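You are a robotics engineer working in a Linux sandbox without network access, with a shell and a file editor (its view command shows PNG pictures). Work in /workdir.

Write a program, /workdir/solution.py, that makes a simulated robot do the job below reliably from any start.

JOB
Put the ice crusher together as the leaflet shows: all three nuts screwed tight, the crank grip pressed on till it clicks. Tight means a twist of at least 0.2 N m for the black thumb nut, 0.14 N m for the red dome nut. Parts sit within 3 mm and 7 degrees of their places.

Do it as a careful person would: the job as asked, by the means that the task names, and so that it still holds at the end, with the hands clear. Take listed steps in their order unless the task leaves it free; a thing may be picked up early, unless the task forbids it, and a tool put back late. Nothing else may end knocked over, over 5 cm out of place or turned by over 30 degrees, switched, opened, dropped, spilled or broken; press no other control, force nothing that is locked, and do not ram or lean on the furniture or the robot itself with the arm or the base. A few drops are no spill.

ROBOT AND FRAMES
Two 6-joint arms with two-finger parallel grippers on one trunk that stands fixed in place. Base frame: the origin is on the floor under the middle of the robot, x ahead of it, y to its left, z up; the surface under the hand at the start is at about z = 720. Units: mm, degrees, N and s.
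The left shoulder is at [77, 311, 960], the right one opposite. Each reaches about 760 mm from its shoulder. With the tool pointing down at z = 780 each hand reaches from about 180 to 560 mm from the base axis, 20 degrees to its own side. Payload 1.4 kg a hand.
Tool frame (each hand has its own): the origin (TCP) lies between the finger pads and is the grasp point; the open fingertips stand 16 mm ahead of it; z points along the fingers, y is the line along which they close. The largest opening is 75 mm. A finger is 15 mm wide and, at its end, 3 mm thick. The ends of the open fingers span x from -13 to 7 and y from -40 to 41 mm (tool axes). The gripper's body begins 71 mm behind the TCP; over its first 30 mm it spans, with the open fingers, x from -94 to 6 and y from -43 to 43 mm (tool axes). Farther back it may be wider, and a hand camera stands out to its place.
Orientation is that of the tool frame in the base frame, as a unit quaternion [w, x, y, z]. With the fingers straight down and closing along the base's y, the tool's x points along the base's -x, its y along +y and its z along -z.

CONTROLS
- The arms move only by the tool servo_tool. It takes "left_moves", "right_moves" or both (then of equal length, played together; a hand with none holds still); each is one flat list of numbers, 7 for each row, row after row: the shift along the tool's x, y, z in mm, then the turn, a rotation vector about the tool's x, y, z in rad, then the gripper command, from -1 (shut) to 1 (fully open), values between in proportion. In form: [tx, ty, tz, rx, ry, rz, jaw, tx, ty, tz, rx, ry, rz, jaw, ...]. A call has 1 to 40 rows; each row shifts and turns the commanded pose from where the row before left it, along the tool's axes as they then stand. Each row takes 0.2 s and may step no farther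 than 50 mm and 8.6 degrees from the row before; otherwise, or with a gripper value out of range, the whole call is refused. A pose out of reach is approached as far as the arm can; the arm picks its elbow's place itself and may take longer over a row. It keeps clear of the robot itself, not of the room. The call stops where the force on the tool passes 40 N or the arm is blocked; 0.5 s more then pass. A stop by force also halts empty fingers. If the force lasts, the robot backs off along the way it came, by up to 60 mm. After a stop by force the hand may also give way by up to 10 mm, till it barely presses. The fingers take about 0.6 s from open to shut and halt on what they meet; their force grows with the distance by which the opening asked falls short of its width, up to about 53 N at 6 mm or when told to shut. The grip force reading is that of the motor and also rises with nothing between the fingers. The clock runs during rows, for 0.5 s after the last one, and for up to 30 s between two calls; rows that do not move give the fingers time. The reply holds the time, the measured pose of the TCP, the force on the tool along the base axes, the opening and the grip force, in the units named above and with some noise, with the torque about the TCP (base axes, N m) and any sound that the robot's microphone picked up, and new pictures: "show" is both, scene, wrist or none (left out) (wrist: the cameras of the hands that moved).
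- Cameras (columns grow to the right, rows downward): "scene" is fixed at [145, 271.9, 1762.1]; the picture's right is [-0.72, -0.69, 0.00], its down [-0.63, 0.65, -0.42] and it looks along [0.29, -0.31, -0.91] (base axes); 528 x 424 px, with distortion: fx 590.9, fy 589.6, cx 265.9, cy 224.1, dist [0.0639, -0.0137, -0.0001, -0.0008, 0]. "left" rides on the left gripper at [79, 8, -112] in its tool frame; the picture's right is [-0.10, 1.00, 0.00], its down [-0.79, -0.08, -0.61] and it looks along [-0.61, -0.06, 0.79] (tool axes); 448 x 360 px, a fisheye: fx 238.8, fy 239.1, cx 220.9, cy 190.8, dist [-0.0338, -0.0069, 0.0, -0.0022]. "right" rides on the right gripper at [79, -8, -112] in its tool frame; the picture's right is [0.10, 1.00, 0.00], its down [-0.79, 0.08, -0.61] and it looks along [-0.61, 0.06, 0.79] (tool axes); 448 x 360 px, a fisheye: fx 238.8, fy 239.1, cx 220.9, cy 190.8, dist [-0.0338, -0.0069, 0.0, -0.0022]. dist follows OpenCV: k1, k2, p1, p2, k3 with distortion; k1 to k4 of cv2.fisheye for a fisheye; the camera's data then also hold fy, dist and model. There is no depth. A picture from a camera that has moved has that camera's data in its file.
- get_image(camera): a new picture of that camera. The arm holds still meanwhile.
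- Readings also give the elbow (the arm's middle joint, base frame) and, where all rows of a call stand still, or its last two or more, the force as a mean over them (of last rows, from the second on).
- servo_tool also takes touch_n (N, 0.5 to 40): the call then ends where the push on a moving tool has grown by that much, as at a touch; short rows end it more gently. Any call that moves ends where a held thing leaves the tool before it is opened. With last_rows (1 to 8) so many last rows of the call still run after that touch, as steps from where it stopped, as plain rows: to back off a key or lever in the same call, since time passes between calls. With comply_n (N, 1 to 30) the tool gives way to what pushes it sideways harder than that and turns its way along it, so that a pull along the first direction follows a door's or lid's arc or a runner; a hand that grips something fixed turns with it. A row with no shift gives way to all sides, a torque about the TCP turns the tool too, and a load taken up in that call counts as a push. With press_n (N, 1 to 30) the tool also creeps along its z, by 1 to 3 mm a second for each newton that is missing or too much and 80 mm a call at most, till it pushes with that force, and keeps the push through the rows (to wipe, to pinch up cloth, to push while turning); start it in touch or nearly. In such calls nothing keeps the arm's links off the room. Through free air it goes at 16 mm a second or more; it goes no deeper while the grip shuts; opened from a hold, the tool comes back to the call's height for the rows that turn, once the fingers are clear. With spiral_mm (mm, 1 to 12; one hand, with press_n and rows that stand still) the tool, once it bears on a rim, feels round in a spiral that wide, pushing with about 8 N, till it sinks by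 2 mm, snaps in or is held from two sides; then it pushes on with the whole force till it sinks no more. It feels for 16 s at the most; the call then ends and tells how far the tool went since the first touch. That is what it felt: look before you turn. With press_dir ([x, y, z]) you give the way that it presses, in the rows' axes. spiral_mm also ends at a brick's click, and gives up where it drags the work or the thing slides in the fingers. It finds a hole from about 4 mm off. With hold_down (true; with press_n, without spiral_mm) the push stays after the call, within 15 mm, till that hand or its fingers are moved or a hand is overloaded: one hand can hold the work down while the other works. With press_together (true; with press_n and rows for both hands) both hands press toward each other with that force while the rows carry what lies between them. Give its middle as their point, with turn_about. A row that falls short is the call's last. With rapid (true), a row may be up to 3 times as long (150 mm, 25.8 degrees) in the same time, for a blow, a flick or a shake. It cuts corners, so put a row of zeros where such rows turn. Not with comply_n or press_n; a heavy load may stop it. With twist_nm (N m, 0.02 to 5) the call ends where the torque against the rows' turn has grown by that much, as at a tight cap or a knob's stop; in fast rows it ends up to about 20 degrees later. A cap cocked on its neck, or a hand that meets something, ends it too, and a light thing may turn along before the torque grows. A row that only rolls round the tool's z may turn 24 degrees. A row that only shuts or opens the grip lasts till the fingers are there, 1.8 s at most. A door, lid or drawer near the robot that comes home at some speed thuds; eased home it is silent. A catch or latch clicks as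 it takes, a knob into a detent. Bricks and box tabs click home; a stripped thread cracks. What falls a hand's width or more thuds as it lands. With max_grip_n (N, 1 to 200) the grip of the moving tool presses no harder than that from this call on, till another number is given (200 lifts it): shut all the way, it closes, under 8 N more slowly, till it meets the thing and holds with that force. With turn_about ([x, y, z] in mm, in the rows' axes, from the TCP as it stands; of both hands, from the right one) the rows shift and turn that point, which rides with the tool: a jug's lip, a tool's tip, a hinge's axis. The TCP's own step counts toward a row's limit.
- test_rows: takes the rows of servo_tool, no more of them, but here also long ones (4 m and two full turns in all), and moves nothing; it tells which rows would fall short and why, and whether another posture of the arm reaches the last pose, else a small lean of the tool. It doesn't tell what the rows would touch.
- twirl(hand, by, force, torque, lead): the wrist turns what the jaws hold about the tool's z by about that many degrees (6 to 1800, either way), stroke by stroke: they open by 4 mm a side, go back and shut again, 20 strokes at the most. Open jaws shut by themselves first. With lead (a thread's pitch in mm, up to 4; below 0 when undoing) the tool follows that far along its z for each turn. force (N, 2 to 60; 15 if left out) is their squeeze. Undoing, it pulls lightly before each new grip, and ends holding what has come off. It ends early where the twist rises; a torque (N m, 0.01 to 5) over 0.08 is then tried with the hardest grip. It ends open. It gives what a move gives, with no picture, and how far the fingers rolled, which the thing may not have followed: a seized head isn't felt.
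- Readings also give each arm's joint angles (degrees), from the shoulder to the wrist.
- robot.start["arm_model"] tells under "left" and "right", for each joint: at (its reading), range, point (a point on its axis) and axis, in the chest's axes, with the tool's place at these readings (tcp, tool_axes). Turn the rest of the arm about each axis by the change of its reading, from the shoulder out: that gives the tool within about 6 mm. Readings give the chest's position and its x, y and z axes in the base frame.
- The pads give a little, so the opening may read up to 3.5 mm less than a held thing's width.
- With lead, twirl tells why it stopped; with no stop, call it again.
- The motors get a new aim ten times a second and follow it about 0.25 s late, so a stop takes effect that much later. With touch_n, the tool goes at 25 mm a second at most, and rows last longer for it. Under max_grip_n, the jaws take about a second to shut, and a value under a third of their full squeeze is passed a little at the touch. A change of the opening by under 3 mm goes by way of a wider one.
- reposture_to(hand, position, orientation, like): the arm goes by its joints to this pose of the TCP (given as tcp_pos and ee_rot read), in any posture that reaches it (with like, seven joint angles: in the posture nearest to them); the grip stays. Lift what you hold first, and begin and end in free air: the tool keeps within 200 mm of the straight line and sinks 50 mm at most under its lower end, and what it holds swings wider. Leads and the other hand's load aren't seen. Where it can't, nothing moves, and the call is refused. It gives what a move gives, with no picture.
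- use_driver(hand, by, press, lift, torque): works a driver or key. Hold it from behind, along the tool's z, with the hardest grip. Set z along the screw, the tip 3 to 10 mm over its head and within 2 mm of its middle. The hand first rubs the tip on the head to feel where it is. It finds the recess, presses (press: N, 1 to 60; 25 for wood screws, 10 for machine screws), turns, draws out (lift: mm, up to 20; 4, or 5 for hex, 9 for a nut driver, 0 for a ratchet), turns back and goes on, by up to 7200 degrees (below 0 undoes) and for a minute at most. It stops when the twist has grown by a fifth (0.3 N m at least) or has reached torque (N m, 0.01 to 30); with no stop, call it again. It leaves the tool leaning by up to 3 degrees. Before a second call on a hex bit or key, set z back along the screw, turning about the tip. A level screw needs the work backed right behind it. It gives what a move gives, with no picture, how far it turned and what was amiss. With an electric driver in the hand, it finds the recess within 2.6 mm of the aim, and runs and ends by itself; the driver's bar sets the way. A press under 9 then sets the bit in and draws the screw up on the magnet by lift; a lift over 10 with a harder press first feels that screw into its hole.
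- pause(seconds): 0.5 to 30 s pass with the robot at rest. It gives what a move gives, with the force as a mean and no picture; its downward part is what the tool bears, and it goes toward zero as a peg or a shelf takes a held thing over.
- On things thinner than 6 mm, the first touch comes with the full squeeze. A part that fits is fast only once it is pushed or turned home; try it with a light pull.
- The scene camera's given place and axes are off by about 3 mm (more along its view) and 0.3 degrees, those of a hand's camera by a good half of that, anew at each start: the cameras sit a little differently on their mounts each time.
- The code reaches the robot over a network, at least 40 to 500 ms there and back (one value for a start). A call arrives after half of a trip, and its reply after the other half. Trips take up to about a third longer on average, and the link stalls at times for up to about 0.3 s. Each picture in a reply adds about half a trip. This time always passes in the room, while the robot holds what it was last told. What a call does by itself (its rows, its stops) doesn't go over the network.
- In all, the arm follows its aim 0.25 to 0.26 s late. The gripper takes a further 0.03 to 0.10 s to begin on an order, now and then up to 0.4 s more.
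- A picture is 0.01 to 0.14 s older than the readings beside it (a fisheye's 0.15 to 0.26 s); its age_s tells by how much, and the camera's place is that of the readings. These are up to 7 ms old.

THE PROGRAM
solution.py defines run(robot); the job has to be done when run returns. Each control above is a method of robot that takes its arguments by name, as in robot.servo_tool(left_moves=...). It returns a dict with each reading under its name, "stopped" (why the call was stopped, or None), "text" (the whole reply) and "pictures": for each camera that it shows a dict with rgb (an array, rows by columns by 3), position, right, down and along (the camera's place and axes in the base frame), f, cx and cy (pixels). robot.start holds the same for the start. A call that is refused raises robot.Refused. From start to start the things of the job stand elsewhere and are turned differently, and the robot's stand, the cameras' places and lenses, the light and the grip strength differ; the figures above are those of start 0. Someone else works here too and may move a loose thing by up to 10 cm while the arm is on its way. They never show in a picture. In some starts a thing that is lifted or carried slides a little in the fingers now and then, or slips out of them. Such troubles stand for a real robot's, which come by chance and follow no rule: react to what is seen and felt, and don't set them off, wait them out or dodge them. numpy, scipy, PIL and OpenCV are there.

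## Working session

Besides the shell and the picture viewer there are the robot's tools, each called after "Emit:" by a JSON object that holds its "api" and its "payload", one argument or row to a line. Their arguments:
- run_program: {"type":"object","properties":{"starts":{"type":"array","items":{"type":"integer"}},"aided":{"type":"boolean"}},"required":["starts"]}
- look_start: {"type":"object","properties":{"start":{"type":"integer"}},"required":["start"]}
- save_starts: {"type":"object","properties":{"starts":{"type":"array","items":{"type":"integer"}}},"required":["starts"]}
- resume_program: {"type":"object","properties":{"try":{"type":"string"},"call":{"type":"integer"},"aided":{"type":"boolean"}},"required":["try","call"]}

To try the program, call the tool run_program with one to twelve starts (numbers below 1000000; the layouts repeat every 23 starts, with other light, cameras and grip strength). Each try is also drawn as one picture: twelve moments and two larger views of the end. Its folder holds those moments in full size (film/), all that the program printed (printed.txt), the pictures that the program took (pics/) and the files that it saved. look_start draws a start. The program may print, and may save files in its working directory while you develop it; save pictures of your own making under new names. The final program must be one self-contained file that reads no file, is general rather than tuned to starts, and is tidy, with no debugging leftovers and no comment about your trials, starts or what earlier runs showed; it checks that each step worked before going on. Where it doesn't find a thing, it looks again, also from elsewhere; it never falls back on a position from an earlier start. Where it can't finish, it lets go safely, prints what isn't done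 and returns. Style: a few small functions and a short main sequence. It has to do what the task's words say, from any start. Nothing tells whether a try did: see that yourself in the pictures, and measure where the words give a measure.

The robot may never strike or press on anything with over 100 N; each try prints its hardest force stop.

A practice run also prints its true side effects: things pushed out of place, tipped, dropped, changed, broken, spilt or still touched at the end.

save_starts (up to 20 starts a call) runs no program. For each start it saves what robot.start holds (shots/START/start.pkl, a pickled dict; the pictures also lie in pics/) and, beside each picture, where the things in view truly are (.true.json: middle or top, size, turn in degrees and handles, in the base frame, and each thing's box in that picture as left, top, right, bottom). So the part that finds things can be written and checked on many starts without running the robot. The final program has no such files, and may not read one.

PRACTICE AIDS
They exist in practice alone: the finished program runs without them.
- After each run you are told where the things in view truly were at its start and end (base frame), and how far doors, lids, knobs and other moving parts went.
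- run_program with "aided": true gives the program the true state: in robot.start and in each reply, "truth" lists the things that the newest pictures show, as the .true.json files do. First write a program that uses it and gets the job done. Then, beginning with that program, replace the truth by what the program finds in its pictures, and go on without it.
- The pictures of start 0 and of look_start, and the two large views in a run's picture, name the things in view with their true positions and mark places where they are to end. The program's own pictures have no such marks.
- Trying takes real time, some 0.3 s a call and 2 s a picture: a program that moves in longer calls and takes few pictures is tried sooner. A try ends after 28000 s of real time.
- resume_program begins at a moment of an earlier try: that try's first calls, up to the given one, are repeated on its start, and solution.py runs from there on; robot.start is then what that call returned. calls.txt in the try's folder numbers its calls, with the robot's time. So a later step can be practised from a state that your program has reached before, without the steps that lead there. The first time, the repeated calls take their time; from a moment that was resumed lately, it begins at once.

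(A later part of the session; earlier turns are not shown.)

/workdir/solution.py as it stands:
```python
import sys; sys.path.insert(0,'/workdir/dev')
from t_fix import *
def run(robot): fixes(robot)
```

Emit:
{"api": "run_program", "payload": {
  "starts": [1040,1063,1035,1036,1053,1031,1054,65,1039,1050],
  "aided": true
}}

```text
start 1040: the program ran to its end; ended at 832 s after 348 calls; force stops 0; side effects: none; picture: runs/042_start1040/film.png
truly, at the start (base frame, mm): crusher stand middle [482.0, 14.0, 803.0], turned -90.0 degrees; steel catch cup middle [597.0, 96.0, 758.0], turned 79.0 degrees; red mill housing middle [467.0, 259.0, 792.0], turned 0.0 degrees; brass bush middle [333.0, -64.0, 735.0], turned 111.0 degrees; toothed ring middle [247.0, 221.0, 744.0], turned 2.0 degrees; toothed rotor middle [401.0, 181.0, 778.0], turned -98.0 degrees; white hopper middle [467.0, -231.0, 754.0], turned 0.0 degrees; blue hopper lid middle [347.0, -151.0, 741.0], turned 180.0 degrees; crank arm middle [301.0, -24.0, 740.0], turned -176.0 degrees; black thumb nut middle [609.0, 175.0, 728.0], turned 76.0 degrees; black thumb nut middle [235.0, -118.0, 727.0], turned -122.0 degrees; red dome nut middle [252.0, -209.0, 730.0], turned 78.0 degrees; black crank grip middle [309.0, 87.0, 746.0], turned -108.0 degrees; crusher parts board middle [422.0, 14.0, 724.0], turned -90.0 degrees; folded teal t-shirt middle [402.0, -485.0, 749.0], turned 1.0 degrees; folded teal t-shirt middle [397.0, -467.0, 729.0], turned -1.0 degrees
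truly, at the end (base frame, mm): crusher stand middle [482.0, 14.0, 803.0], turned -90.0 degrees; steel catch cup middle [482.0, 13.0, 779.0], turned 79.0 degrees; red mill housing middle [481.0, 13.0, 882.0], turned -90.0 degrees; brass bush middle [333.0, -64.0, 735.0], turned 111.0 degrees; toothed ring middle [247.0, 221.0, 744.0], turned 2.0 degrees; toothed rotor middle [401.0, 181.0, 778.0], turned -98.0 degrees; white hopper middle [482.0, 14.0, 878.0], turned 90.0 degrees; blue hopper lid middle [347.0, -151.0, 741.0], turned 180.0 degrees; crank arm middle [301.0, -24.0, 740.0], turned -176.0 degrees; black thumb nut middle [609.0, 175.0, 728.0], turned 76.0 degrees; black thumb nut middle [482.0, -64.0, 878.0], turned -90.0 degrees; red dome nut middle [252.0, -209.0, 730.0], turned 78.0 degrees; black crank grip middle [309.0, 87.0, 746.0], turned -108.0 degrees; folded teal t-shirt middle [402.0, -485.0, 749.0], turned 1.0 degrees; folded teal t-shirt middle [397.0, -467.0, 729.0], turned -1.0 degrees; teal t-shirt middle [490.0, 478.0, 734.0]

start 1063: the program ran to its end; ended at 670 s after 298 calls; force stops 0; side effects: none; picture: runs/042_start1063/film.png
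truly, at the start (base frame, mm): crusher stand middle [482.0, 14.0, 803.0], turned -90.0 degrees; steel catch cup middle [597.0, 96.0, 758.0], turned 79.0 degrees; red mill housing middle [467.0, 259.0, 792.0], turned 0.0 degrees; brass bush middle [333.0, -64.0, 735.0], turned 111.0 degrees; toothed ring middle [247.0, 221.0, 744.0], turned 2.0 degrees; toothed rotor middle [401.0, 181.0, 778.0], turned -98.0 degrees; white hopper middle [467.0, -231.0, 754.0], turned 0.0 degrees; blue hopper lid middle [347.0, -151.0, 741.0], turned 180.0 degrees; crank arm middle [301.0, -24.0, 740.0], turned -176.0 degrees; black thumb nut middle [609.0, 175.0, 728.0], turned 76.0 degrees; black thumb nut middle [235.0, -118.0, 727.0], turned -122.0 degrees; red dome nut middle [252.0, -209.0, 730.0], turned 78.0 degrees; black crank grip middle [309.0, 87.0, 746.0], turned -108.0 degrees; crusher parts board middle [422.0, 14.0, 724.0], turned -90.0 degrees; folded teal t-shirt middle [402.0, -485.0, 749.0], turned 1.0 degrees; folded teal t-shirt middle [397.0, -467.0, 729.0], turned -1.0 degrees
truly, at the end (base frame, mm): crusher stand middle [482.0, 14.0, 803.0], turned -90.0 degrees; steel catch cup middle [483.0, 14.0, 779.0], turned 78.0 degrees; red mill housing middle [481.0, 14.0, 882.0], turned -90.0 degrees; brass bush middle [333.0, -64.0, 735.0], turned 111.0 degrees; toothed ring middle [247.0, 221.0, 744.0], turned 2.0 degrees; toothed rotor middle [401.0, 181.0, 778.0], turned -98.0 degrees; white hopper middle [483.0, 15.0, 878.0], turned 90.0 degrees; blue hopper lid middle [355.0, -125.0, 741.0], turned 179.0 degrees; crank arm middle [301.0, -24.0, 740.0], turned -176.0 degrees; black thumb nut middle [609.0, 175.0, 728.0], turned 76.0 degrees; black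 thumb nut middle [482.0, -64.0, 878.0], turned -143.0 degrees; red dome nut middle [252.0, -209.0, 730.0], turned 78.0 degrees; black crank grip middle [309.0, 87.0, 746.0], turned -108.0 degrees; folded teal t-shirt middle [402.0, -485.0, 749.0], turned 1.0 degrees; folded teal t-shirt middle [397.0, -467.0, 729.0], turned -1.0 degrees; teal t-shirt middle [490.0, 478.0, 734.0]

start 1035: the program ran to its end; ended at 428 s after 181 calls; force stops 0; side effects: none; picture: runs/042_start1035/film.png
truly, at the start (base frame, mm): crusher stand middle [482.0, 14.0, 803.0], turned -90.0 degrees; steel catch cup middle [540.0, 184.0, 763.0], turned 3.0 degrees; red mill housing middle [467.0, 259.0, 792.0], turned 0.0 degrees; brass bush middle [618.0, 175.0, 726.0], turned -36.0 degrees; toothed ring middle [326.0, 73.0, 748.0], turned 4.0 degrees; toothed rotor middle [596.0, 11.0, 769.0], turned -100.0 degrees; white hopper middle [467.0, -231.0, 754.0], turned 0.0 degrees; blue hopper lid middle [347.0, -151.0, 741.0], turned -180.0 degrees; crank arm middle [263.0, -52.0, 738.0], turned 124.0 degrees; black thumb nut middle [333.0, -17.0, 736.0], turned -151.0 degrees; black thumb nut middle [427.0, 160.0, 736.0], turned 49.0 degrees; red dome nut middle [236.0, -173.0, 730.0], turned 64.0 degrees; black crank grip middle [587.0, 120.0, 737.0], turned -174.0 degrees; crusher parts board middle [422.0, 14.0, 724.0], turned -90.0 degrees; leaflet middle [746.0, -70.0, 853.0], turned -91.0 degrees; folded teal t-shirt middle [402.0, -484.0, 749.0], turned 1.0 degrees
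truly, at the end (base frame, mm): crusher stand middle [482.0, 14.0, 803.0], turned -90.0 degrees; steel catch cup middle [482.0, 15.0, 779.0], turned 4.0 degrees; red mill housing middle [481.0, 15.0, 882.0], turned -90.0 degrees; toothed ring middle [326.0, 73.0, 748.0], turned 4.0 degrees; toothed rotor middle [596.0, 11.0, 769.0], turned -100.0 degrees; white hopper middle [482.0, 14.0, 878.0], turned 90.0 degrees; blue hopper lid middle [347.0, -151.0, 741.0], turned -180.0 degrees; crank arm middle [263.0, -52.0, 738.0], turned 124.0 degrees; black thumb nut middle [347.0, -11.0, 736.0], turned -149.0 degrees; red dome nut middle [236.0, -173.0, 730.0], turned 64.0 degrees; black crank grip middle [369.0, -65.0, 746.0], turned 156.0 degrees; folded teal t-shirt middle [402.0, -484.0, 749.0], turned 1.0 degrees; folded teal t-shirt middle [397.0, -467.0, 729.0], turned -1.0 degrees; teal t-shirt middle [490.0, 479.0, 734.0]

start 1036: the program ran to its end; ended at 387 s after 192 calls; force stops 0; side effects: none; picture: runs/042_start1036/film.png
truly, at the start (base frame, mm): crusher stand middle [482.0, -36.0, 803.0], turned -90.0 degrees; steel catch cup middle [333.0, 194.0, 763.0], turned 16.0 degrees; red mill housing middle [467.0, 209.0, 792.0], turned 0.0 degrees; brass bush middle [472.0, 149.0, 735.0], turned 129.0 degrees; toothed ring middle [287.0, 351.0, 739.0], turned 69.0 degrees; toothed rotor middle [529.0, 115.0, 778.0], turned 99.0 degrees; white hopper middle [467.0, -281.0, 754.0], turned 0.0 degrees; blue hopper lid middle [300.0, -187.0, 741.0], turned 19.0 degrees; crank arm middle [278.0, -45.0, 740.0], turned 154.0 degrees; black thumb nut middle [606.0, -154.0, 728.0], turned -31.0 degrees; black thumb nut middle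 [611.0, -36.0, 728.0], turned 95.0 degrees; red dome nut middle [391.0, -105.0, 739.0], turned -17.0 degrees; black crank grip middle [407.0, 42.0, 746.0], turned -128.0 degrees; crusher parts board middle [422.0, -36.0, 724.0], turned -90.0 degrees; teal t-shirt middle [490.0, 428.0, 734.0]; folded teal t-shirt middle [402.0, -535.0, 749.0], turned 1.0 degrees
truly, at the end (base frame, mm): crusher stand middle [482.0, -36.0, 803.0], turned -90.0 degrees; steel catch cup middle [483.0, -36.0, 779.0], turned -29.0 degrees; red mill housing middle [482.0, -37.0, 882.0], turned -90.0 degrees; brass bush middle [472.0, 149.0, 735.0], turned 129.0 degrees; toothed ring middle [287.0, 351.0, 739.0], turned 69.0 degrees; toothed rotor middle [529.0, 115.0, 778.0], turned 99.0 degrees; white hopper middle [482.0, -37.0, 878.0], turned 90.0 degrees; blue hopper lid middle [300.0, -187.0, 741.0], turned 19.0 degrees; crank arm middle [278.0, -45.0, 740.0], turned 154.0 degrees; black thumb nut middle [606.0, -154.0, 728.0], turned -31.0 degrees; black thumb nut middle [367.0, -38.0, 736.0], turned 65.0 degrees; red dome nut middle [324.0, 15.0, 739.0], turned -2.0 degrees; black crank grip middle [407.0, 42.0, 746.0], turned -128.0 degrees; folded teal t-shirt middle [402.0, -535.0, 749.0], turned 1.0 degrees; folded teal t-shirt middle [397.0, -517.0, 729.0], turned -1.0 degrees; teal t-shirt middle [490.0, 428.0, 734.0]

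start 1053: the program ran to its end; ended at 369 s after 190 calls; force stops 0; side effects: none; picture: runs/042_start1053/film.png
truly, at the start (base frame, mm): crusher stand middle [482.0, 14.0, 803.0], turned -90.0 degrees; steel catch cup middle [615.0, 58.0, 754.0], turned -111.0 degrees; red mill housing middle [467.0, 259.0, 792.0], turned 0.0 degrees; brass bush middle [360.0, 224.0, 735.0], turned 175.0 degrees; toothed ring middle [253.0, 278.0, 745.0], turned 98.0 degrees; toothed rotor middle [248.0, 135.0, 769.0], turned 22.0 degrees; white hopper middle [561.0, -159.0, 754.0], turned 0.0 degrees; blue hopper lid middle [347.0, -151.0, 741.0], turned 180.0 degrees; crank arm middle [455.0, 191.0, 740.0], turned 175.0 degrees; black thumb nut middle [582.0, 199.0, 730.0], turned 95.0 degrees; black thumb nut middle [237.0, -107.0, 728.0], turned -55.0 degrees; red dome nut middle [235.0, 26.0, 730.0], turned -73.0 degrees; black crank grip middle [361.0, 263.0, 746.0], turned -14.0 degrees; crusher parts board middle [422.0, 14.0, 724.0], turned -90.0 degrees; teal t-shirt middle [490.0, 478.0, 734.0]
truly, at the end (base frame, mm): crusher stand middle [482.0, 14.0, 803.0], turned -90.0 degrees; steel catch cup middle [483.0, 14.0, 779.0], turned -96.0 degrees; red mill housing middle [482.0, 14.0, 882.0], turned -90.0 degrees; brass bush middle [360.0, 224.0, 735.0], turned 175.0 degrees; toothed ring middle [253.0, 278.0, 745.0], turned 98.0 degrees; toothed rotor middle [248.0, 135.0, 769.0], turned 22.0 degrees; white hopper middle [482.0, 13.0, 878.0], turned 90.0 degrees; blue hopper lid middle [347.0, -151.0, 741.0], turned 180.0 degrees; crank arm middle [455.0, 191.0, 740.0], turned 175.0 degrees; black thumb nut middle [582.0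, 199.0, 730.0], turned 95.0 degrees; black thumb nut middle [349.0, 14.0, 736.0], turned -99.0 degrees; red dome nut middle [303.0, -37.0, 739.0], turned -118.0 degrees; black crank grip middle [361.0, 263.0, 746.0], turned -14.0 degrees; folded teal t-shirt middle [402.0, -485.0, 749.0], turned 1.0 degrees; folded teal t-shirt middle [397.0, -467.0, 729.0], turned -1.0 degrees; teal t-shirt middle [490.0, 478.0, 734.0]

start 1031: the program ran to its end; ended at 945 s after 492 calls; force stops 0; side effects: none; picture: runs/042_start1031/film.png
truly, at the start (base frame, mm): crusher stand middle [644.0, 1.0, 801.0], turned -174.0 degrees; steel catch cup middle [663.0, 171.0, 763.0], turned 56.0 degrees; red mill housing middle [567.0, 259.0, 792.0], turned 0.0 degrees; brass bush middle [353.0, 105.0, 726.0], turned 144.0 degrees; toothed ring middle [429.0, 259.0, 748.0], turned -81.0 degrees; toothed rotor middle [456.0, 122.0, 778.0], turned 56.0 degrees; white hopper middle [567.0, -231.0, 754.0], turned 0.0 degrees; blue hopper lid middle [447.0, -151.0, 741.0], turned 180.0 degrees; crank arm middle [465.0, 24.0, 740.0], turned 155.0 degrees; black thumb nut middle [506.0, -39.0, 736.0], turned -75.0 degrees; black thumb nut middle [574.0, -109.0, 736.0], turned -44.0 degrees; red dome nut middle [457.0, -62.0, 739.0], turned -24.0 degrees; black crank grip middle [353.0, 201.0, 737.0], turned 115.0 degrees; crusher parts board middle [522.0, 14.0, 724.0], turned -90.0 degrees; teal t-shirt middle [590.0, 478.0, 734.0]
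truly, at the end (base frame, mm): crusher stand middle [601.0, -13.0, 802.0], turned 180.0 degrees; steel catch cup middle [601.0, -14.0, 778.0], turned 11.0 degrees; red mill housing middle [565.0, 259.0, 792.0], turned 0.0 degrees; brass bush middle [353.0, 105.0, 726.0], turned 144.0 degrees; toothed ring middle [448.0, 180.0, 748.0], turned -76.0 degrees; toothed rotor middle [400.0, -68.0, 778.0], turned 41.0 degrees; white hopper middle [564.0, -231.0, 754.0], turned 0.0 degrees; blue hopper lid middle [444.0, -151.0, 741.0], turned 180.0 degrees; crank arm middle [453.0, 133.0, 739.0], turned -153.0 degrees; black thumb nut middle [399.0, 88.0, 736.0], turned -61.0 degrees; black thumb nut middle [571.0, -109.0, 736.0], turned -45.0 degrees; red dome nut middle [454.0, -62.0, 739.0], turned -24.0 degrees; black crank grip middle [353.0, 201.0, 737.0], turned 115.0 degrees; folded teal t-shirt middle [502.0, -485.0, 749.0], turned 1.0 degrees; folded teal t-shirt middle [497.0, -468.0, 729.0], turned -1.0 degrees; teal t-shirt middle [590.0, 478.0, 734.0]

start 1054: the program ran to its end; ended at 428 s after 226 calls; force stops 0; side effects: none; picture: runs/042_start1054/film.png
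truly, at the start (base frame, mm): crusher stand middle [644.0, 1.0, 801.0], turned -174.0 degrees; steel catch cup middle [663.0, 171.0, 763.0], turned 56.0 degrees; red mill housing middle [567.0, 259.0, 792.0], turned 0.0 degrees; brass bush middle [353.0, 105.0, 726.0], turned 144.0 degrees; toothed ring middle [429.0, 259.0, 748.0], turned -81.0 degrees; toothed rotor middle [456.0, 122.0, 778.0], turned 56.0 degrees; white hopper middle [567.0, -231.0, 754.0], turned 0.0 degrees; blue hopper lid middle [447.0, -151.0, 741.0], turned 180.0 degrees; crank arm middle [465.0, 24.0, 740.0], turned 155.0 degrees; black thumb nut middle [506.0, -39.0, 736.0], turned -75.0 degrees; black thumb nut middle [574.0, -109.0, 736.0], turned -44.0 degrees; red dome nut middle [457.0, -62.0, 739.0], turned -24.0 degrees; black crank grip middle [353.0, 201.0, 737.0], turned 115.0 degrees; folded teal t-shirt middle [502.0, -485.0, 749.0], turned 1.0 degrees; folded teal t-shirt middle [497.0, -468.0, 729.0], turned -1.0 degrees; crusher parts board middle [522.0, 14.0, 724.0], turned -90.0 degrees
truly, at the end (base frame, mm): crusher stand middle [509.0, 62.0, 803.0], turned -122.0 degrees; steel catch cup middle [509.0, 62.0, 779.0], turned 39.0 degrees; red mill housing middle [566.0, 259.0, 792.0], turned 0.0 degrees; brass bush middle [353.0, 105.0, 726.0], turned 144.0 degrees; toothed ring middle [428.0, 259.0, 748.0], turned -81.0 degrees; toothed rotor middle [401.0, -67.0, 778.0], turned 41.0 degrees; white hopper middle [566.0, -231.0, 754.0], turned 0.0 degrees; blue hopper lid middle [446.0, -151.0, 741.0], turned 180.0 degrees; crank arm middle [422.0, 169.0, 740.0], turned -165.0 degrees; black thumb nut middle [399.0, 88.0, 736.0], turned -60.0 degrees; black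 thumb nut middle [573.0, -109.0, 736.0], turned -44.0 degrees; red dome nut middle [456.0, -62.0, 739.0], turned -24.0 degrees; black crank grip middle [353.0, 201.0, 737.0], turned 115.0 degrees; folded teal t-shirt middle [502.0, -485.0, 749.0], turned 1.0 degrees; folded teal t-shirt middle [497.0, -468.0, 729.0], turned -1.0 degrees; teal t-shirt middle [590.0, 478.0, 734.0]

start 65: the program ran to its end; ended at 526 s after 296 calls; force stops 0; side effects: none; picture: runs/042_start65/film.png
truly, at the start (base frame, mm): crusher stand middle [644.0, 1.0, 801.0], turned -174.0 degrees; steel catch cup middle [663.0, 171.0, 763.0], turned 56.0 degrees; red mill housing middle [567.0, 259.0, 792.0], turned 0.0 degrees; brass bush middle [353.0, 105.0, 726.0], turned 144.0 degrees; toothed ring middle [429.0, 259.0, 748.0], turned -81.0 degrees; toothed rotor middle [456.0, 122.0, 778.0], turned 56.0 degrees; white hopper middle [567.0, -231.0, 754.0], turned 0.0 degrees; blue hopper lid middle [447.0, -151.0, 741.0], turned 180.0 degrees; crank arm middle [465.0, 24.0, 740.0], turned 155.0 degrees; black thumb nut middle [506.0, -39.0, 736.0], turned -75.0 degrees; black thumb nut middle [574.0, -109.0, 736.0], turned -44.0 degrees; red dome nut middle [457.0, -62.0, 739.0], turned -24.0 degrees; black crank grip middle [353.0, 201.0, 737.0], turned 115.0 degrees; teal t-shirt middle [590.0, 478.0, 734.0]; folded teal t-shirt middle [502.0, -485.0, 749.0], turned 1.0 degrees; folded teal t-shirt middle [497.0, -468.0, 729.0], turned -1.0 degrees
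truly, at the end (base frame, mm): crusher stand middle [522.0, 64.0, 803.0], turned -110.0 degrees; steel catch cup middle [522.0, 64.0, 779.0], turned 39.0 degrees; red mill housing middle [567.0, 259.0, 792.0], turned 0.0 degrees; brass bush middle [353.0, 105.0, 726.0], turned 144.0 degrees; toothed ring middle [429.0, 259.0, 748.0], turned -81.0 degrees; toothed rotor middle [398.0, -38.0, 778.0], turned 41.0 degrees; white hopper middle [567.0, -231.0, 754.0], turned 0.0 degrees; blue hopper lid middle [447.0, -151.0, 741.0], turned 180.0 degrees; crank arm middle [391.0, 63.0, 740.0], turned 89.0 degrees; black thumb nut middle [425.0, 145.0, 736.0], turned -45.0 degrees; black thumb nut middle [566.0, -123.0, 736.0], turned -22.0 degrees; red dome nut middle [428.0, -53.0, 739.0], turned -18.0 degrees; black crank grip middle [353.0, 201.0, 737.0], turned 115.0 degrees; folded teal t-shirt middle [502.0, -485.0, 749.0], turned 1.0 degrees; folded teal t-shirt middle [497.0, -468.0, 729.0], turned -1.0 degrees; teal t-shirt middle [590.0, 478.0, 734.0]

start 1039: the program ran to its end; ended at 331 s after 173 calls; force stops 0; side effects: none; picture: runs/042_start1039/film.png
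truly, at the start (base frame, mm): crusher stand middle [501.0, 22.0, 803.0], turned -113.0 degrees; steel catch cup middle [283.0, 193.0, 763.0], turned -95.0 degrees; red mill housing middle [417.0, 259.0, 792.0], turned 0.0 degrees; brass bush middle [572.0, 176.0, 726.0], turned 69.0 degrees; toothed ring middle [203.0, 279.0, 745.0], turned 139.0 degrees; toothed rotor middle [467.0, 169.0, 778.0], turned 180.0 degrees; white hopper middle [417.0, -231.0, 754.0], turned 0.0 degrees; blue hopper lid middle [340.0, -95.0, 741.0], turned 1.0 degrees; crank arm middle [360.0, 84.0, 740.0], turned 117.0 degrees; black thumb nut middle [187.0, -95.0, 728.0], turned -169.0 degrees; black thumb nut middle [208.0, 43.0, 732.0], turned 89.0 degrees; red dome nut middle [189.0, -228.0, 730.0], turned 129.0 degrees; black crank grip middle [203.0, 119.0, 737.0], turned 75.0 degrees; crusher parts board middle [372.0, 14.0, 724.0], turned -90.0 degrees; teal t-shirt middle [440.0, 478.0, 734.0]
truly, at the end (base frame, mm): crusher stand middle [436.0, 52.0, 803.0], turned -92.0 degrees; steel catch cup middle [436.0, 53.0, 779.0], turned -82.0 degrees; red mill housing middle [417.0, 259.0, 792.0], turned 0.0 degrees; brass bush middle [572.0, 176.0, 726.0], turned 69.0 degrees; toothed ring middle [202.0, 279.0, 745.0], turned 139.0 degrees; toothed rotor middle [298.0, 11.0, 778.0], turned 141.0 degrees; white hopper middle [417.0, -231.0, 754.0], turned 0.0 degrees; blue hopper lid middle [340.0, -95.0, 741.0], turned 1.0 degrees; crank arm middle [295.0, 91.0, 740.0], turned 136.0 degrees; black thumb nut middle [187.0, -95.0, 728.0], turned -169.0 degrees; black thumb nut middle [208.0, 43.0, 732.0], turned 89.0 degrees; red dome nut middle [189.0, -228.0, 730.0],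 turned 129.0 degrees; black crank grip middle [203.0, 119.0, 737.0], turned 75.0 degrees; folded teal t-shirt middle [352.0, -485.0, 749.0], turned 1.0 degrees; folded teal t-shirt middle [347.0, -467.0, 729.0], turned -1.0 degrees; teal t-shirt middle [440.0, 478.0, 734.0]

start 1050: the program ran to its end; ended at 383 s after 217 calls; force stops 0; side effects: none; picture: runs/042_start1050/film.png
truly, at the start (base frame, mm): crusher stand middle [637.0, 32.0, 803.0], turned 140.0 degrees; steel catch cup middle [497.0, 174.0, 763.0], turned 180.0 degrees; red mill housing middle [567.0, 259.0, 792.0], turned 0.0 degrees; brass bush middle [347.0, 227.0, 726.0], turned -29.0 degrees; toothed ring middle [414.0, 254.0, 748.0], turned 180.0 degrees; toothed rotor middle [400.0, 386.0, 769.0], turned -74.0 degrees; white hopper middle [567.0, -231.0, 754.0], turned 0.0 degrees; blue hopper lid middle [447.0, -151.0, 741.0], turned 180.0 degrees; crank arm middle [447.0, 44.0, 740.0], turned 172.0 degrees; black thumb nut middle [705.0, -251.0, 728.0], turned 84.0 degrees; black thumb nut middle [381.0, -56.0, 736.0], turned 95.0 degrees; red dome nut middle [605.0, -141.0, 739.0], turned 134.0 degrees; black crank grip middle [330.0, 116.0, 737.0], turned -124.0 degrees; crusher parts board middle [522.0, 14.0, 724.0], turned -90.0 degrees; folded teal t-shirt middle [502.0, -485.0, 749.0], turned 1.0 degrees; folded teal t-shirt middle [497.0, -468.0, 729.0], turned -1.0 degrees
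truly, at the end (base frame, mm): crusher stand middle [483.0, 10.0, 803.0], turned 87.0 degrees; steel catch cup middle [484.0, 10.0, 779.0], turned 178.0 degrees; red mill housing middle [567.0, 259.0, 792.0], turned 0.0 degrees; brass bush middle [347.0, 227.0, 726.0], turned -29.0 degrees; toothed ring middle [414.0, 254.0, 748.0], turned 180.0 degrees; toothed rotor middle [400.0, 386.0, 769.0], turned -74.0 degrees; white hopper middle [567.0, -231.0, 754.0], turned 0.0 degrees; blue hopper lid middle [447.0, -151.0, 741.0], turned 180.0 degrees; crank arm middle [399.0, 166.0, 740.0], turned -120.0 degrees; black thumb nut middle [705.0, -251.0, 728.0], turned 84.0 degrees; black thumb nut middle [381.0, -56.0, 736.0], turned 95.0 degrees; red dome nut middle [605.0, -141.0, 739.0], turned 134.0 degrees; black crank grip middle [330.0, 116.0, 737.0], turned -124.0 degrees; folded teal t-shirt middle [502.0, -485.0, 749.0], turned 1.0 degrees; folded teal t-shirt middle [497.0, -468.0, 729.0], turned -1.0 degrees; teal t-shirt middle [590.0, 478.0, 734.0]
```

```bash
cd /workdir; cp tmp/solution_040.py solution.py; for s in 1031 1054 65 1039 1050; do echo "#### $s"; grep -E "drag|hauled|Setback|TRUTH|Trace|Error" runs/042_start$s/dev.txt | cut -c1-170; done
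```

```text
#### 1031
Setback: the crank is not where it should be.
Setback: the fingers missed the crank.
 drag c227 t483 [641.4 1.9] 7 to [519.6 63.0] 70
  hauled c249 left [-13.4 1.6 0.5] of 53 [(9, 1), (11, 1), (14, 1), (10, 1), (13, 1), (19, 1), (21, 0), (24, 0), (3, 0)]
 drag c252 t537 [604.9 -7.1] -177 to [519.6 63.0] 70
  hauled c264 left [-30.5 -0.4 -0.0] of 34 [(3, 1), (4, 1), (4, 1), (8, 1), (12, 1), (16, 1), (25, 1), (4, 1)]
 drag c267 t563 [602.4 -10.6] -180 to [519.6 63.0] 70
  hauled c281 left [-28.5 0.2 0.0] of 32 [(3, 1), (1, 1), (3, 1), (11, 1), (13, 0), (13, 0), (17, 0), (24, 0), (2, 0)]
 drag c284 t591 [602.2 -11.6] -180 to [519.6 63.0] 70
  hauled c302 left [-28.6 -0.2 -0.2] of 31 [(9, 1), (9, 1), (10, 1), (10, 1), (15, 1), (19, 1), (20, 1), (27, 1), (3, 1)]
 drag c305 t625 [602.0 -11.8] -180 to [519.6 63.0] 70
  hauled c318 left [-28.9 0.0 -0.3] of 31 [(2, 1), (5, 1), (11, 1), (13, 1), (14, 1), (18, 1), (24, 1), (3, 1)]
 drag c321 t653 [602.1 -11.7] 180 to [519.6 63.0] 70
  hauled c337 left [-27.9 -0.6 0.2] of 31 [(2, 1), (3, 1), (12, 1), (15, 1), (13, 1), (15, 1), (19, 1), (23, 1), (1, 1)]
 drag c340 t684 [602.0 -11.8] -180 to [519.6 63.0] 70
  hauled c356 left [-29.8 0.6 -0.7] of 32 [(4, 1), (11, 1), (12, 1), (15, 1), (18, 1), (17, 1), (20, 1), (24, 1), (4, 1)]
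 drag c359 t717 [602.2 -11.8] -180 to [519.6 63.0] 70
  hauled c379 left [-29.4 1.4 -0.5] of 31 [(6, 1), (11, 1), (11, 1), (9, 1), (13, 1), (18, 1), (21, 1), (28, 1), (2, 1)]
 drag c382 t751 [602.1 -11.9] -180 to [519.6 63.0] 70
  hauled c395 left [-29.2 0.2 -0.6] of 31 [(3, 1), (5, 1), (11, 1), (13, 1), (12, 1), (17, 1), (22, 1), (3, 1)]
 drag c398 t778 [602.1 -11.9] -180 to [519.6 63.0] 70
  hauled c413 left [-28.3 -0.6 -0.4] of 31 [(3, 1), (4, 1), (10, 1), (13, 1), (10, 1), (11, 1), (23, 0), (4, 0)]
 drag c416 t804 [602.1 -11.9] 180 to [519.6 63.0] 70
  hauled c429 left [-29.5 0.8 0.3] of 31 [(2, 1), (11, 1), (11, 1), (15, 1), (18, 1), (18, 1), (23, 1), (8, 1)]
 drag c432 t829 [602.3 -11.9] 180 to [519.6 63.0] 70
  hauled c449 left [-30.0 1.3 -0.4] of 31 [(4, 1), (2, 1), (12, 1), (10, 1), (16, 1), (18, 1), (19, 1), (26, 1), (2, 1)]
TRUTH end board c486 [([519, 14, 724], 0)]
#### 1054
 drag c104 t213 [640.4 3.0] 6 to [504.4 62.7] 70
  hauled c120 left [-16.5 -4.8 0.6] of 54 [(2, 1), (11, 1), (15, 1), (12, 1), (16, 0), (16, 1), (20, 1), (22, 0), (2, 0)]
 drag c123 t242 [604.3 4.5] -174 to [504.4 62.7] 70
  hauled c140 left [-37.6 -6.3 -0.7] of 50 [(10, 1), (11, 1), (12, 1), (14, 1), (18, 1), (18, 0), (20, 1), (24, 0), (4, 0)]
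 drag c143 t276 [596.4 5.2] -174 to [504.4 62.7] 70
  hauled c159 left [-0.9 -4.7 -0.5] of 42 [(4, 0), (10, 0), (11, 0), (10, 0), (9, 0), (18, 0), (16, 0), (16, 0), (2, 0)]
 drag c162 t303 [554.2 17.0] -163 to [504.4 62.7] 70
  hauled c174 left [-1.9 -10.3 -0.3] of 56 [(3, 0), (3, 0), (4, 0), (12, 0), (12, 0), (13, 0), (12, 0), (1, 0)]
 drag c177 t329 [530.3 40.7] 38 to [504.4 62.7] 70
  hauled c189 left [-0.0 -8.3 -0.3] of 54 [(3, 0), (3, 0), (4, 0), (11, 0), (12, 0), (12, 0), (11, 0), (0, 0)]
TRUTH end board c222 [([521, 14, 724], 0)]
#### 65
 drag c106 t209 [639.5 1.4] 7 to [518.8 62.0] 70
  hauled c124 left [-5.4 5.5 0.5] of 55 [(9, 1), (14, 1), (15, 1), (14, 1), (14, 1), (16, 0), (16, 0), (15, 0), (3, 0)]
 drag c127 t242 [594.5 -14.5] -178 to [518.8 62.0] 70
  hauled c142 left [4.2 3.4 -0.2] of 25 [(4, 0), (9, 0), (11, 0), (8, 0), (13, 0), (16, 1), (15, 1), (12, 0), (3, 0)]
 drag c145 t268 [563.2 -44.4] 162 to [518.8 62.0] 70
  hauled c163 left [-7.8 0.4 -1.8] of 54 [(5, 0), (6, 0), (15, 0), (11, 0), (7, 0), (7, 1), (7, 1), (6, 0), (2, 0)]
 drag c166 t299 [546.0 -11.9] -8 to [518.8 62.0] 70
  hauled c187 left [-3.5 -8.4 0.4] of 58 [(9, 0), (4, 0), (8, 0), (7, 0), (15, 0), (16, 0), (16, 0), (14, 0), (3, 0)]
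 drag c190 t345 [527.1 18.8] 14 to [518.8 62.0] 70
  hauled c205 left [-1.9 -5.4 0.3] of 54 [(3, 0), (1, 0), (4, 0), (2, 0), (13, 0), (13, 0), (13, 0), (14, 0), (3, 0)]
 drag c208 t373 [513.4 48.9] 34 to [518.8 62.0] 70
  hauled c225 left [-3.1 -10.5 -0.5] of 53 [(2, 0), (3, 0), (4, 0), (11, 0), (14, 0), (15, 0), (15, 0), (15, 0), (1, 0)]
 drag c228 t403 [506.0 81.6] 57 to [518.8 62.0] 70
  hauled c241 left [27.2 -26.3 -0.8] of 40 [(3, 0), (3, 0), (5, 0), (6, 0), (14, 0), (17, 0), (24, 0), (2, 0)]
 drag c244 t436 [506.5 82.0] -123 to [518.8 62.0] 70
  hauled c258 left [-1.7 -1.4 0.0] of 40 [(3, 0), (3, 0), (5, 0), (12, 0), (19, 0), (20, 0), (21, 0), (23, 0), (2, 0)]
TRUTH end board c290 [([522, 14, 724], 0)]
#### 1039
 drag c83 t174 [499.3 20.8] 67 to [430.8 62.0] 90
  hauled c100 left [-3.8 -2.3 -0.7] of 56 [(2, 0), (3, 0), (5, 0), (9, 0), (9, 0), (14, 0), (13, 0), (12, 1), (4, 0)]
 drag c103 t199 [478.2 41.2] 85 to [430.8 62.0] 90
  hauled c118 left [-2.9 0.6 -0.6] of 55 [(4, 0), (5, 0), (6, 0), (8, 0), (11, 0), (11, 0), (11, 0), (11, 0), (2, 0)]
 drag c121 t229 [454.0 61.9] 102 to [430.8 62.0] 90
  hauled c137 left [-1.4 9.4 0.0] of 41 [(3, 0), (1, 0), (1, 0), (1, 0), (1, 0), (10, 0), (11, 0), (9, 0), (3, 0)]
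TRUTH end board c167 [([372, 14, 724], 0)]
#### 1050
 drag c65 t138 [634.2 34.5] -40 to [489.5 13.6] -90
  hauled c85 left [-2.6 -1.9 1.1] of 57 [(3, 0), (7, 0), (13, 0), (11, 0), (17, 0), (16, 0), (13, 1), (15, 0), (1, 0)]
 drag c88 t168 [592.4 53.9] 152 to [489.5 13.6] -90
  hauled c107 left [-7.1 25.1 -0.6] of 54 [(4, 0), (5, 0), (4, 0), (5, 0), (16, 0), (17, 0), (18, 0), (15, 0), (3, 0)]
 drag c110 t202 [569.1 26.7] -50 to [489.5 13.6] -90
  hauled c127 left [-4.0 18.1 -0.7] of 56 [(4, 0), (1, 0), (6, 0), (4, 0), (14, 0), (14, 0), (14, 0), (11, 0), (0, 0)]
 drag c130 t237 [543.9 7.7] -69 to [489.5 13.6] -90
  hauled c144 left [-3.8 13.2 -0.1] of 56 [(3, 0), (4, 0), (4, 0), (11, 0), (10, 0), (11, 0), (11, 0), (2, 0)]
 drag c147 t266 [517.3 -2.3] -87 to [489.5 13.6] -90
  hauled c160 left [7.4 16.8 -0.3] of 36 [(3, 0), (4, 0), (9, 0), (12, 0), (13, 0), (14, 0), (14, 0), (3, 0)]
 drag c163 t292 [496.1 -5.7] -100 to [489.5 13.6] -90
  hauled c183 left [2.3 2.3 0.3] of 31 [(4, 0), (5, 0), (4, 0), (1, 0), (11, 0), (14, 0), (12, 0), (13, 0), (1, 0)]
TRUTH end board c211 [([522, 14, 724], 0)]
```

```bash
cd /workdir; for s in 1035 1036 1053; do echo "#### $s"; sed -n '/plate/,$p' runs/042_start$s/dev.txt | grep -v "  look" | cut -c1-170; done; for s in 1040 1063; do echo "#### $s"; grep survey runs/042_start$s/dev.txt; sed -n '/== . nut/,$p' runs/042_start$s/dev.txt | grep -v -E "look_over|scan c|land c" | cut -c1-170; done
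```

```text
#### 1035
== 0 plate nut c140 t342
 take nut c140 t342 right pitch 30 at [332.7 -19.2 729.0] q [ 48.  30. 128. -13.  -1.   2.]
  width 23.3
no drop
 set_down nut c149 t361 [343.4 -15.4 746.6] pitch 30
== 0 plate grip c157 t373
 take grip c157 t373 left pitch 42 at [585.5 121.6 720.0] q [-19.  54.  89.  -4.   1.  -3.]
  width 21.4
no drop
 set_down grip c169 t398 [365.7 -62.4 761.5] pitch 42
#### 1036
== 0 plate dome c149 t309
 take dome c149 t309 right pitch 30 at [391.6 -105.4 729.0] q [ 31.  32. 128.  -9.  -0.   1.]
  width 23.9
no drop
 set_down dome c158 t323 [321.7 14.3 747.5] pitch 30
== 0 plate nut c167 t337
 take nut c167 t337 right pitch 52 at [613.1 -35.9 720.0] q [ 19.  67.  69.   0.  31. -27.]
  width 23.6
no drop
 set_down nut c179 t358 [365.8 -36.9 748.5] pitch 52
#### 1053
== 0 plate nut c150 t310
 take nut c150 t310 right pitch 15 at [236.6 -109.5 720.0] q [ 47.  22. 142.   4.  12. -42.]
  width 23.8
no drop
 set_down nut c161 t326 [344.9 10.0 746.6] pitch 15
== 0 plate dome c169 t337
 take dome c169 t337 right pitch 52 at [235.3 24.2 720.0] q [ 48.  35. 140. -31.  44. -44.]
  width 24.2
no drop
 set_down dome c178 t350 [301.1 -42.5 745.5] pitch 52
#### 1040
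 survey c50 t147 stand 2 cup 2 (tilt 12/11) housing 1 bush 2 ring 2 (tilt 10/8) rotor 1 hopper 3 nut 3 (tilt 180/179) nut 1 lid 3 crank 2 dome 3 grip 2
== 7 nut c158 t388 cpu 76
 take nut c158 t388 right pitch 15 at [234.5 -120.8 720.0] q [ 49.  20. 145.   0.   8. -43.]
  look c161 t396 glance r nut sup 0.74 d[0.6 -2.8 -0.0 -0.0 0.0 -0.0] err[0.0 -5.6 0.5] tilt 180/0
  look c164 t401 glance r nut sup 0.62 d[0.2 -0.9 -0.0 -0.0 0.0 -0.0] err[0.3 -6.5 0.5] tilt 180/0
  look c168 t407 take r nut sup 0.45 d[0.2 0.1 -0.6 -0.1 0.0 -0.0] err[-0.2 -7.2 -0.4] tilt 180/0
  width 23.9
  look c171 t414 look<approach r nut sup 0.56 d[0.2 -0.1 -0.7 -0.0 0.0 -0.0] err[-2.4 -2.9 -0.2] tilt 179/0 st 0.58[0.7 -1.2]
  q [31. 45. 55. 62. -3. -1.]
  look c176 t422 look<hover r nut sup 0.54 d[0.2 -0.1 -0.7 -0.0 0.0 -0.0] err[-2.3 -3.8 -0.1] tilt 180/1 st 0.56[0.7 -1.4]
   sunk c184 [-4.5 1.0] rise -11.1 h -10.0
   -> True (3, 0)
   lowered 1.7
  look c188 t450 check_seat<release r nut sup 0.72 d[-0.2 -0.3 -8.8 1.1 0.1 -0.0] err[0.2 -1.7 -2.7] tilt 180/1 st 0.57[0.8 -1.4]
  look c191 t454 check_seat<release r nut sup 0.70 d[-0.1 -0.4 -8.7 0.9 -0.6 -0.0] err[0.3 -2.0 -2.7] tilt 180/1 st 0.58[1.2 -1.7]
  look c194 t459 check_seat<release r nut sup 0.63 d[-0.3 -0.6 -8.1 1.4 -0.5 0.0] err[-0.1 -1.7 -2.0] tilt 180/2 st 0.57[1.0 -1.4]
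Setback: the nut does not sit right.
  look c199 t467 glance r stand sup 0.62 d[-0.9 0.6 0.0 0.0 0.0 0.3] err[1.6 -0.5 -0.4] tilt 0/0
 take nut c199 t467 left pitch 122 at [483.8 -64.7 879.1] q [-51.  41.  86.   9.  42. -30.]
  look c204 t484 glance l nut sup 0.73 d[-0.5 0.1 -0.6 0.3 0.1 0.0] err[1.5 -0.3 0.2] tilt 180/180
  look c209 t492 glance l nut sup 0.76 d[-1.3 1.2 -0.9 -0.2 0.6 0.0] err[0.2 -0.3 0.5] tilt 180/179
  look c214 t500 take l nut sup 0.75 d[-0.1 -0.1 -0.2 0.0 -0.0 0.0] err[0.2 -0.8 -0.4] tilt 179/179
  width 23.6
 set_down nut c214 t500 [368.0 31.0 749.8] pitch 15
  look c217 t510 set_down l nut sup 0.83 d[-0.1 0.1 -0.3 0.0 -0.0 0.0] err[1.1 -0.4 0.3] tilt 107/107
  look c222 t518 glance l nut sup 0.57 d[-5.6 2.2 -3.6 0.7 -0.0 -0.0] err[0.1 0.8 4.1] tilt 90/91
 search nut c222 t518
 detect nut True c235 t552 [372.1 26.5 741.6] tilt 91 best 0.82
 detect nut True c238 t562 [371.6 26.5 741.7] tilt 91 best 0.82
 take nut c238 t562 right pitch 91 at [371.6 26.5 741.7] q [ 54.  45.  98.  16. -26.  49.]
  look c243 t588 glance r nut sup 0.78 d[1.4 0.6 -0.4 0.4 -0.8 -0.0] err[-1.5 -1.3 0.1] tilt 90/91
  look c247 t594 glance r nut sup 0.65 d[1.4 0.9 -0.1 -0.1 0.4 0.0] err[-2.4 -1.3 0.5] tilt 90/91
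  look c254 t605 take r nut sup 0.59 d[-0.3 0.7 1.5 -0.0 -0.0 0.0] err[-0.1 -0.9 0.3] tilt 90/91
  width 14.4
 set_down nut c254 t605 [366.7 38.6 751.1] pitch 15
  look c257 t613 set_down r nut sup 0.75 d[0.7 -0.9 1.4 -0.0 -0.0 -0.0] err[0.4 -1.2 -0.5] tilt 90/91
  look c262 t621 glance r nut sup 0.73 d[0.9 2.7 -0.2 -0.7 -0.9 0.0] err[-2.4 -3.3 2.3] tilt 90/90
 search nut c262 t621
 detect nut True c273 t644 [372.8 33.3 741.7] tilt 91 best 0.80
 detect nut True c278 t664 [372.2 33.0 741.8] tilt 91 best 0.81
 take nut c278 t664 left pitch 39 at [372.2 33.0 741.8] q [-38.  35. 143. -48.  -7.   9.]
  look c283 t686 glance l nut sup 0.66 d[0.4 -0.4 -0.2 2.0 -0.2 -0.0] err[-0.9 -1.7 -1.0] tilt 90/93
  look c286 t690 glance l nut sup 0.67 d[0.1 -0.5 -1.4 -0.7 -0.1 -0.0] err[-1.3 -1.1 -0.5] tilt 90/92
  look c292 t700 take l nut sup 0.77 d[-0.2 -0.6 -0.3 0.0 -0.0 -0.0] err[-1.4 1.4 -0.3] tilt 90/93
  width 23.1
 set_down nut c292 t700 [365.1 33.0 748.1] pitch 30
  look c295 t708 set_down l nut sup 0.57 d[0.2 -0.7 -0.1 0.0 0.0 -0.0] err[0.1 -0.4 3.2] tilt 8/10
  look c301 t718 glance l nut sup 0.66 d[-1.0 -0.2 0.3 0.0 -0.0 0.0] err[0.1 -0.5 0.8] tilt 0/0
 search nut c301 t718
 detect nut True c314 t753 [371.0 38.9 729.0] tilt 0 best 0.89
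 detect nut True c317 t762 [371.1 39.0 729.0] tilt 0 best 0.91
 take nut c317 t762 right pitch 30 at [371.1 39.0 729.0] q [ 50.  41. 107.  -1.  -5.   2.]
  look c322 t783 glance r nut sup 0.82 d[0.2 -0.4 -0.0 0.0 -0.0 -0.0] err[-0.4 -1.2 0.5] tilt 0/0
  look c324 t786 glance r nut sup 0.77 d[0.3 -0.3 -0.0 0.0 0.0 -0.0] err[-0.7 -1.6 0.5] tilt 0/0
  look c328 t792 take r nut sup 0.62 d[-0.3 0.1 0.4 -0.0 -0.0 -0.0] err[-1.1 -1.8 0.2] tilt 0/0
  width 23.8
  look c331 t799 look<approach r nut sup 0.70 d[-0.4 0.0 0.3 0.0 -0.0 -0.0] err[1.2 -1.6 -0.2] tilt 0/1 st 0.57[1.0 -0.8]
  q [31. 28. 85. 34. -3. -1.]
  look c334 t802 look<hover r nut sup 0.69 d[-0.4 0.0 0.3 0.0 -0.0 -0.0] err[1.0 -1.3 0.0] tilt 0/0 st 0.54[1.2 -1.1]
   sunk c338 [-1.0 1.4] rise -6.1 h -5.0
   -> True (3, 0)
   lowered 7.2
  look c342 t819 check_seat<release r nut sup 0.83 d[0.3 0.5 0.2 0.5 0.3 -0.0] err[1.4 -1.7 0.2] tilt 0/1 st 0.56[0.9 -1.1]
  (no screwing) right pitch 15 105 -45
TRUTH end nut c342 [([609, 175, 728], 0), ([482, -64, 878], 0)]
#### 1063
 survey c50 t140 stand 2 cup 2 (tilt 12/11) housing 1 bush 3 ring 3 (tilt 10/8) rotor 2 hopper 4 nut 1 nut 4 (tilt 180/179) lid 4 crank 3 dome 4 grip 2
== 7 nut c148 t344 cpu 76
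 take nut c148 t344 right pitch 15 at [235.9 -121.8 720.0] q [ 49.  20. 145.   1.   7. -43.]
  look c151 t352 glance r nut sup 0.70 d[0.6 -2.3 -0.0 0.0 -0.0 -0.0] err[1.5 -6.1 0.5] tilt 180/0
  look c156 t359 glance r nut sup 0.58 d[-0.2 -1.1 -0.0 -0.0 0.0 -0.0] err[1.3 -7.2 0.5] tilt 180/0
  look c160 t365 take r nut sup 0.43 d[0.0 0.3 -0.6 -0.0 -0.0 -0.0] err[0.9 -7.6 -0.7] tilt 180/1
  width 23.9
  look c163 t372 look<approach r nut sup 0.50 d[-0.3 0.1 -0.6 -0.0 -0.0 -0.0] err[-2.2 -4.0 -1.2] tilt 179/1 st 0.52[1.2 -1.2]
  q [31. 45. 56. 62. -2. -3.]
  look c169 t380 look<hover r nut sup 0.48 d[0.0 0.1 -0.6 -0.0 -0.0 -0.0] err[-2.3 -3.7 -1.4] tilt 179/1 st 0.51[1.2 -1.4]
   sunk c174 [-4.0 0.9] rise -3.1 h -1.7
   sunk c176 [-4.5 0.5] rise -8.5 h -7.1
   -> True (3, 0)
   lowered 0.4
  look c180 t405 check_seat<release r nut sup 0.63 d[0.5 -0.4 -9.7 1.1 0.2 -0.0] err[1.0 -2.2 -3.5] tilt 180/1 st 0.52[1.5 -1.4]
  look c183 t410 check_seat<release r nut sup 0.64 d[0.4 -0.4 -9.8 1.2 0.4 -0.0] err[1.1 -1.8 -3.7] tilt 180/1 st 0.54[1.6 -1.1]
  look c186 t413 check_seat<release r nut sup 0.59 d[0.3 -0.5 -9.0 0.6 0.1 0.0] err[0.9 -1.9 -2.8] tilt 180/1 st 0.52[1.7 -1.2]
Setback: the nut does not sit right.
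  look c191 t422 glance r stand sup 0.50 d[-1.2 0.1 0.0 -0.0 0.0 0.1] err[1.9 0.0 -0.4] tilt 0/0
 take nut c191 t422 left pitch 122 at [484.4 -64.2 879.1] q [-50.  41.  87.   8.  41. -30.]
  look c196 t439 glance l nut sup 0.67 d[0.4 -0.6 0.1 0.1 0.3 0.0] err[2.2 -0.3 -0.5] tilt 180/180
  look c199 t442 glance l nut sup 0.73 d[-0.4 0.5 -0.3 0.3 1.1 -0.0] err[0.9 -0.2 -0.1] tilt 180/179
  look c203 t448 take l nut sup 0.76 d[0.1 0.1 -0.0 0.0 -0.0 0.0] err[1.2 -0.7 -1.1] tilt 179/178
  width 23.8
 set_down nut c203 t448 [368.5 30.7 749.8] pitch 15
  look c206 t457 set_down l nut sup 0.79 d[0.0 0.2 -0.0 0.0 -0.0 0.0] err[1.2 -1.3 -0.7] tilt 107/107
  look c211 t465 glance l nut sup 0.55 d[-1.0 4.0 -2.7 0.7 0.2 -0.0] err[1.5 0.0 3.4] tilt 90/91
 search nut c211 t465
 detect nut True c224 t497 [366.6 44.8 741.4] tilt 89 best 0.77
 detect nut True c229 t514 [365.6 26.5 741.4] tilt 89 best 0.78
 take nut c229 t514 left pitch 47 at [365.6 26.5 741.4] q [-31.  36. 121.   0. -34.  54.]
  look c234 t537 glance l nut sup 0.75 d[0.0 -0.1 -0.3 2.9 -2.4 0.0] err[0.9 -2.2 -1.0] tilt 90/92
  look c236 t540 glance l nut sup 0.78 d[-0.1 -0.5 -0.5 -2.1 0.3 0.0] err[0.9 -1.7 -0.5] tilt 90/90
  look c240 t546 take l nut sup 0.61 d[0.3 0.4 -0.3 -0.0 0.0 -0.0] err[1.1 0.9 0.6] tilt 90/90
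  width 23.4
 set_down nut c240 t546 [365.9 33.3 749.7] pitch 30
  look c243 t554 set_down l nut sup 0.70 d[0.5 0.0 -0.2 0.0 0.0 -0.0] err[0.8 -0.0 1.6] tilt 17/16
  look c248 t561 glance l nut sup 0.67 d[-0.3 2.6 0.2 -0.0 -0.0 0.0] err[0.8 -0.5 0.7] tilt 0/0
 search nut c248 t561
 detect nut True c261 t593 [368.8 34.5 729.0] tilt 0 best 0.84
 detect nut True c266 t610 [368.8 34.7 729.0] tilt 0 best 0.86
 take nut c266 t610 right pitch 30 at [368.8 34.7 729.0] q [ 50.  40. 108.  -1.  -5.   2.]
  look c269 t619 glance r nut sup 0.77 d[0.1 -0.2 -0.0 0.0 -0.0 0.0] err[0.6 -1.4 0.5] tilt 0/0
  look c271 t622 glance r nut sup 0.73 d[0.2 -0.4 -0.0 0.0 -0.0 -0.0] err[0.2 -1.7 0.5] tilt 0/0
  look c277 t630 take r nut sup 0.62 d[-0.4 0.4 0.8 -0.0 -0.0 -0.0] err[0.4 -1.7 0.2] tilt 0/0
  width 23.5
  look c280 t637 look<approach r nut sup 0.65 d[-0.5 0.4 0.7 -0.0 -0.0 -0.0] err[1.2 -1.4 -0.2] tilt 1/1 st 0.49[1.6 -0.2]
  q [31. 29. 83. 35. -2. -2.]
  look c284 t642 look<hover r nut sup 0.66 d[-0.5 0.3 0.7 -0.0 -0.0 -0.0] err[1.2 -1.2 -0.6] tilt 0/0 st 0.49[1.7 -0.2]
   sunk c288 [-2.4 -0.3] rise -6.8 h -4.8
   -> True (3, 0)
   lowered 6.3
  look c292 t658 check_seat<release r nut sup 0.80 d[0.2 0.2 -1.2 0.7 0.3 -0.0] err[2.4 -0.9 -1.1] tilt 0/1 st 0.50[1.2 -0.4]
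  (no screwing) right pitch 15 105 -15
TRUTH end nut c292 [([609, 175, 728], 0), ([482, -64, 878], 0)]
```

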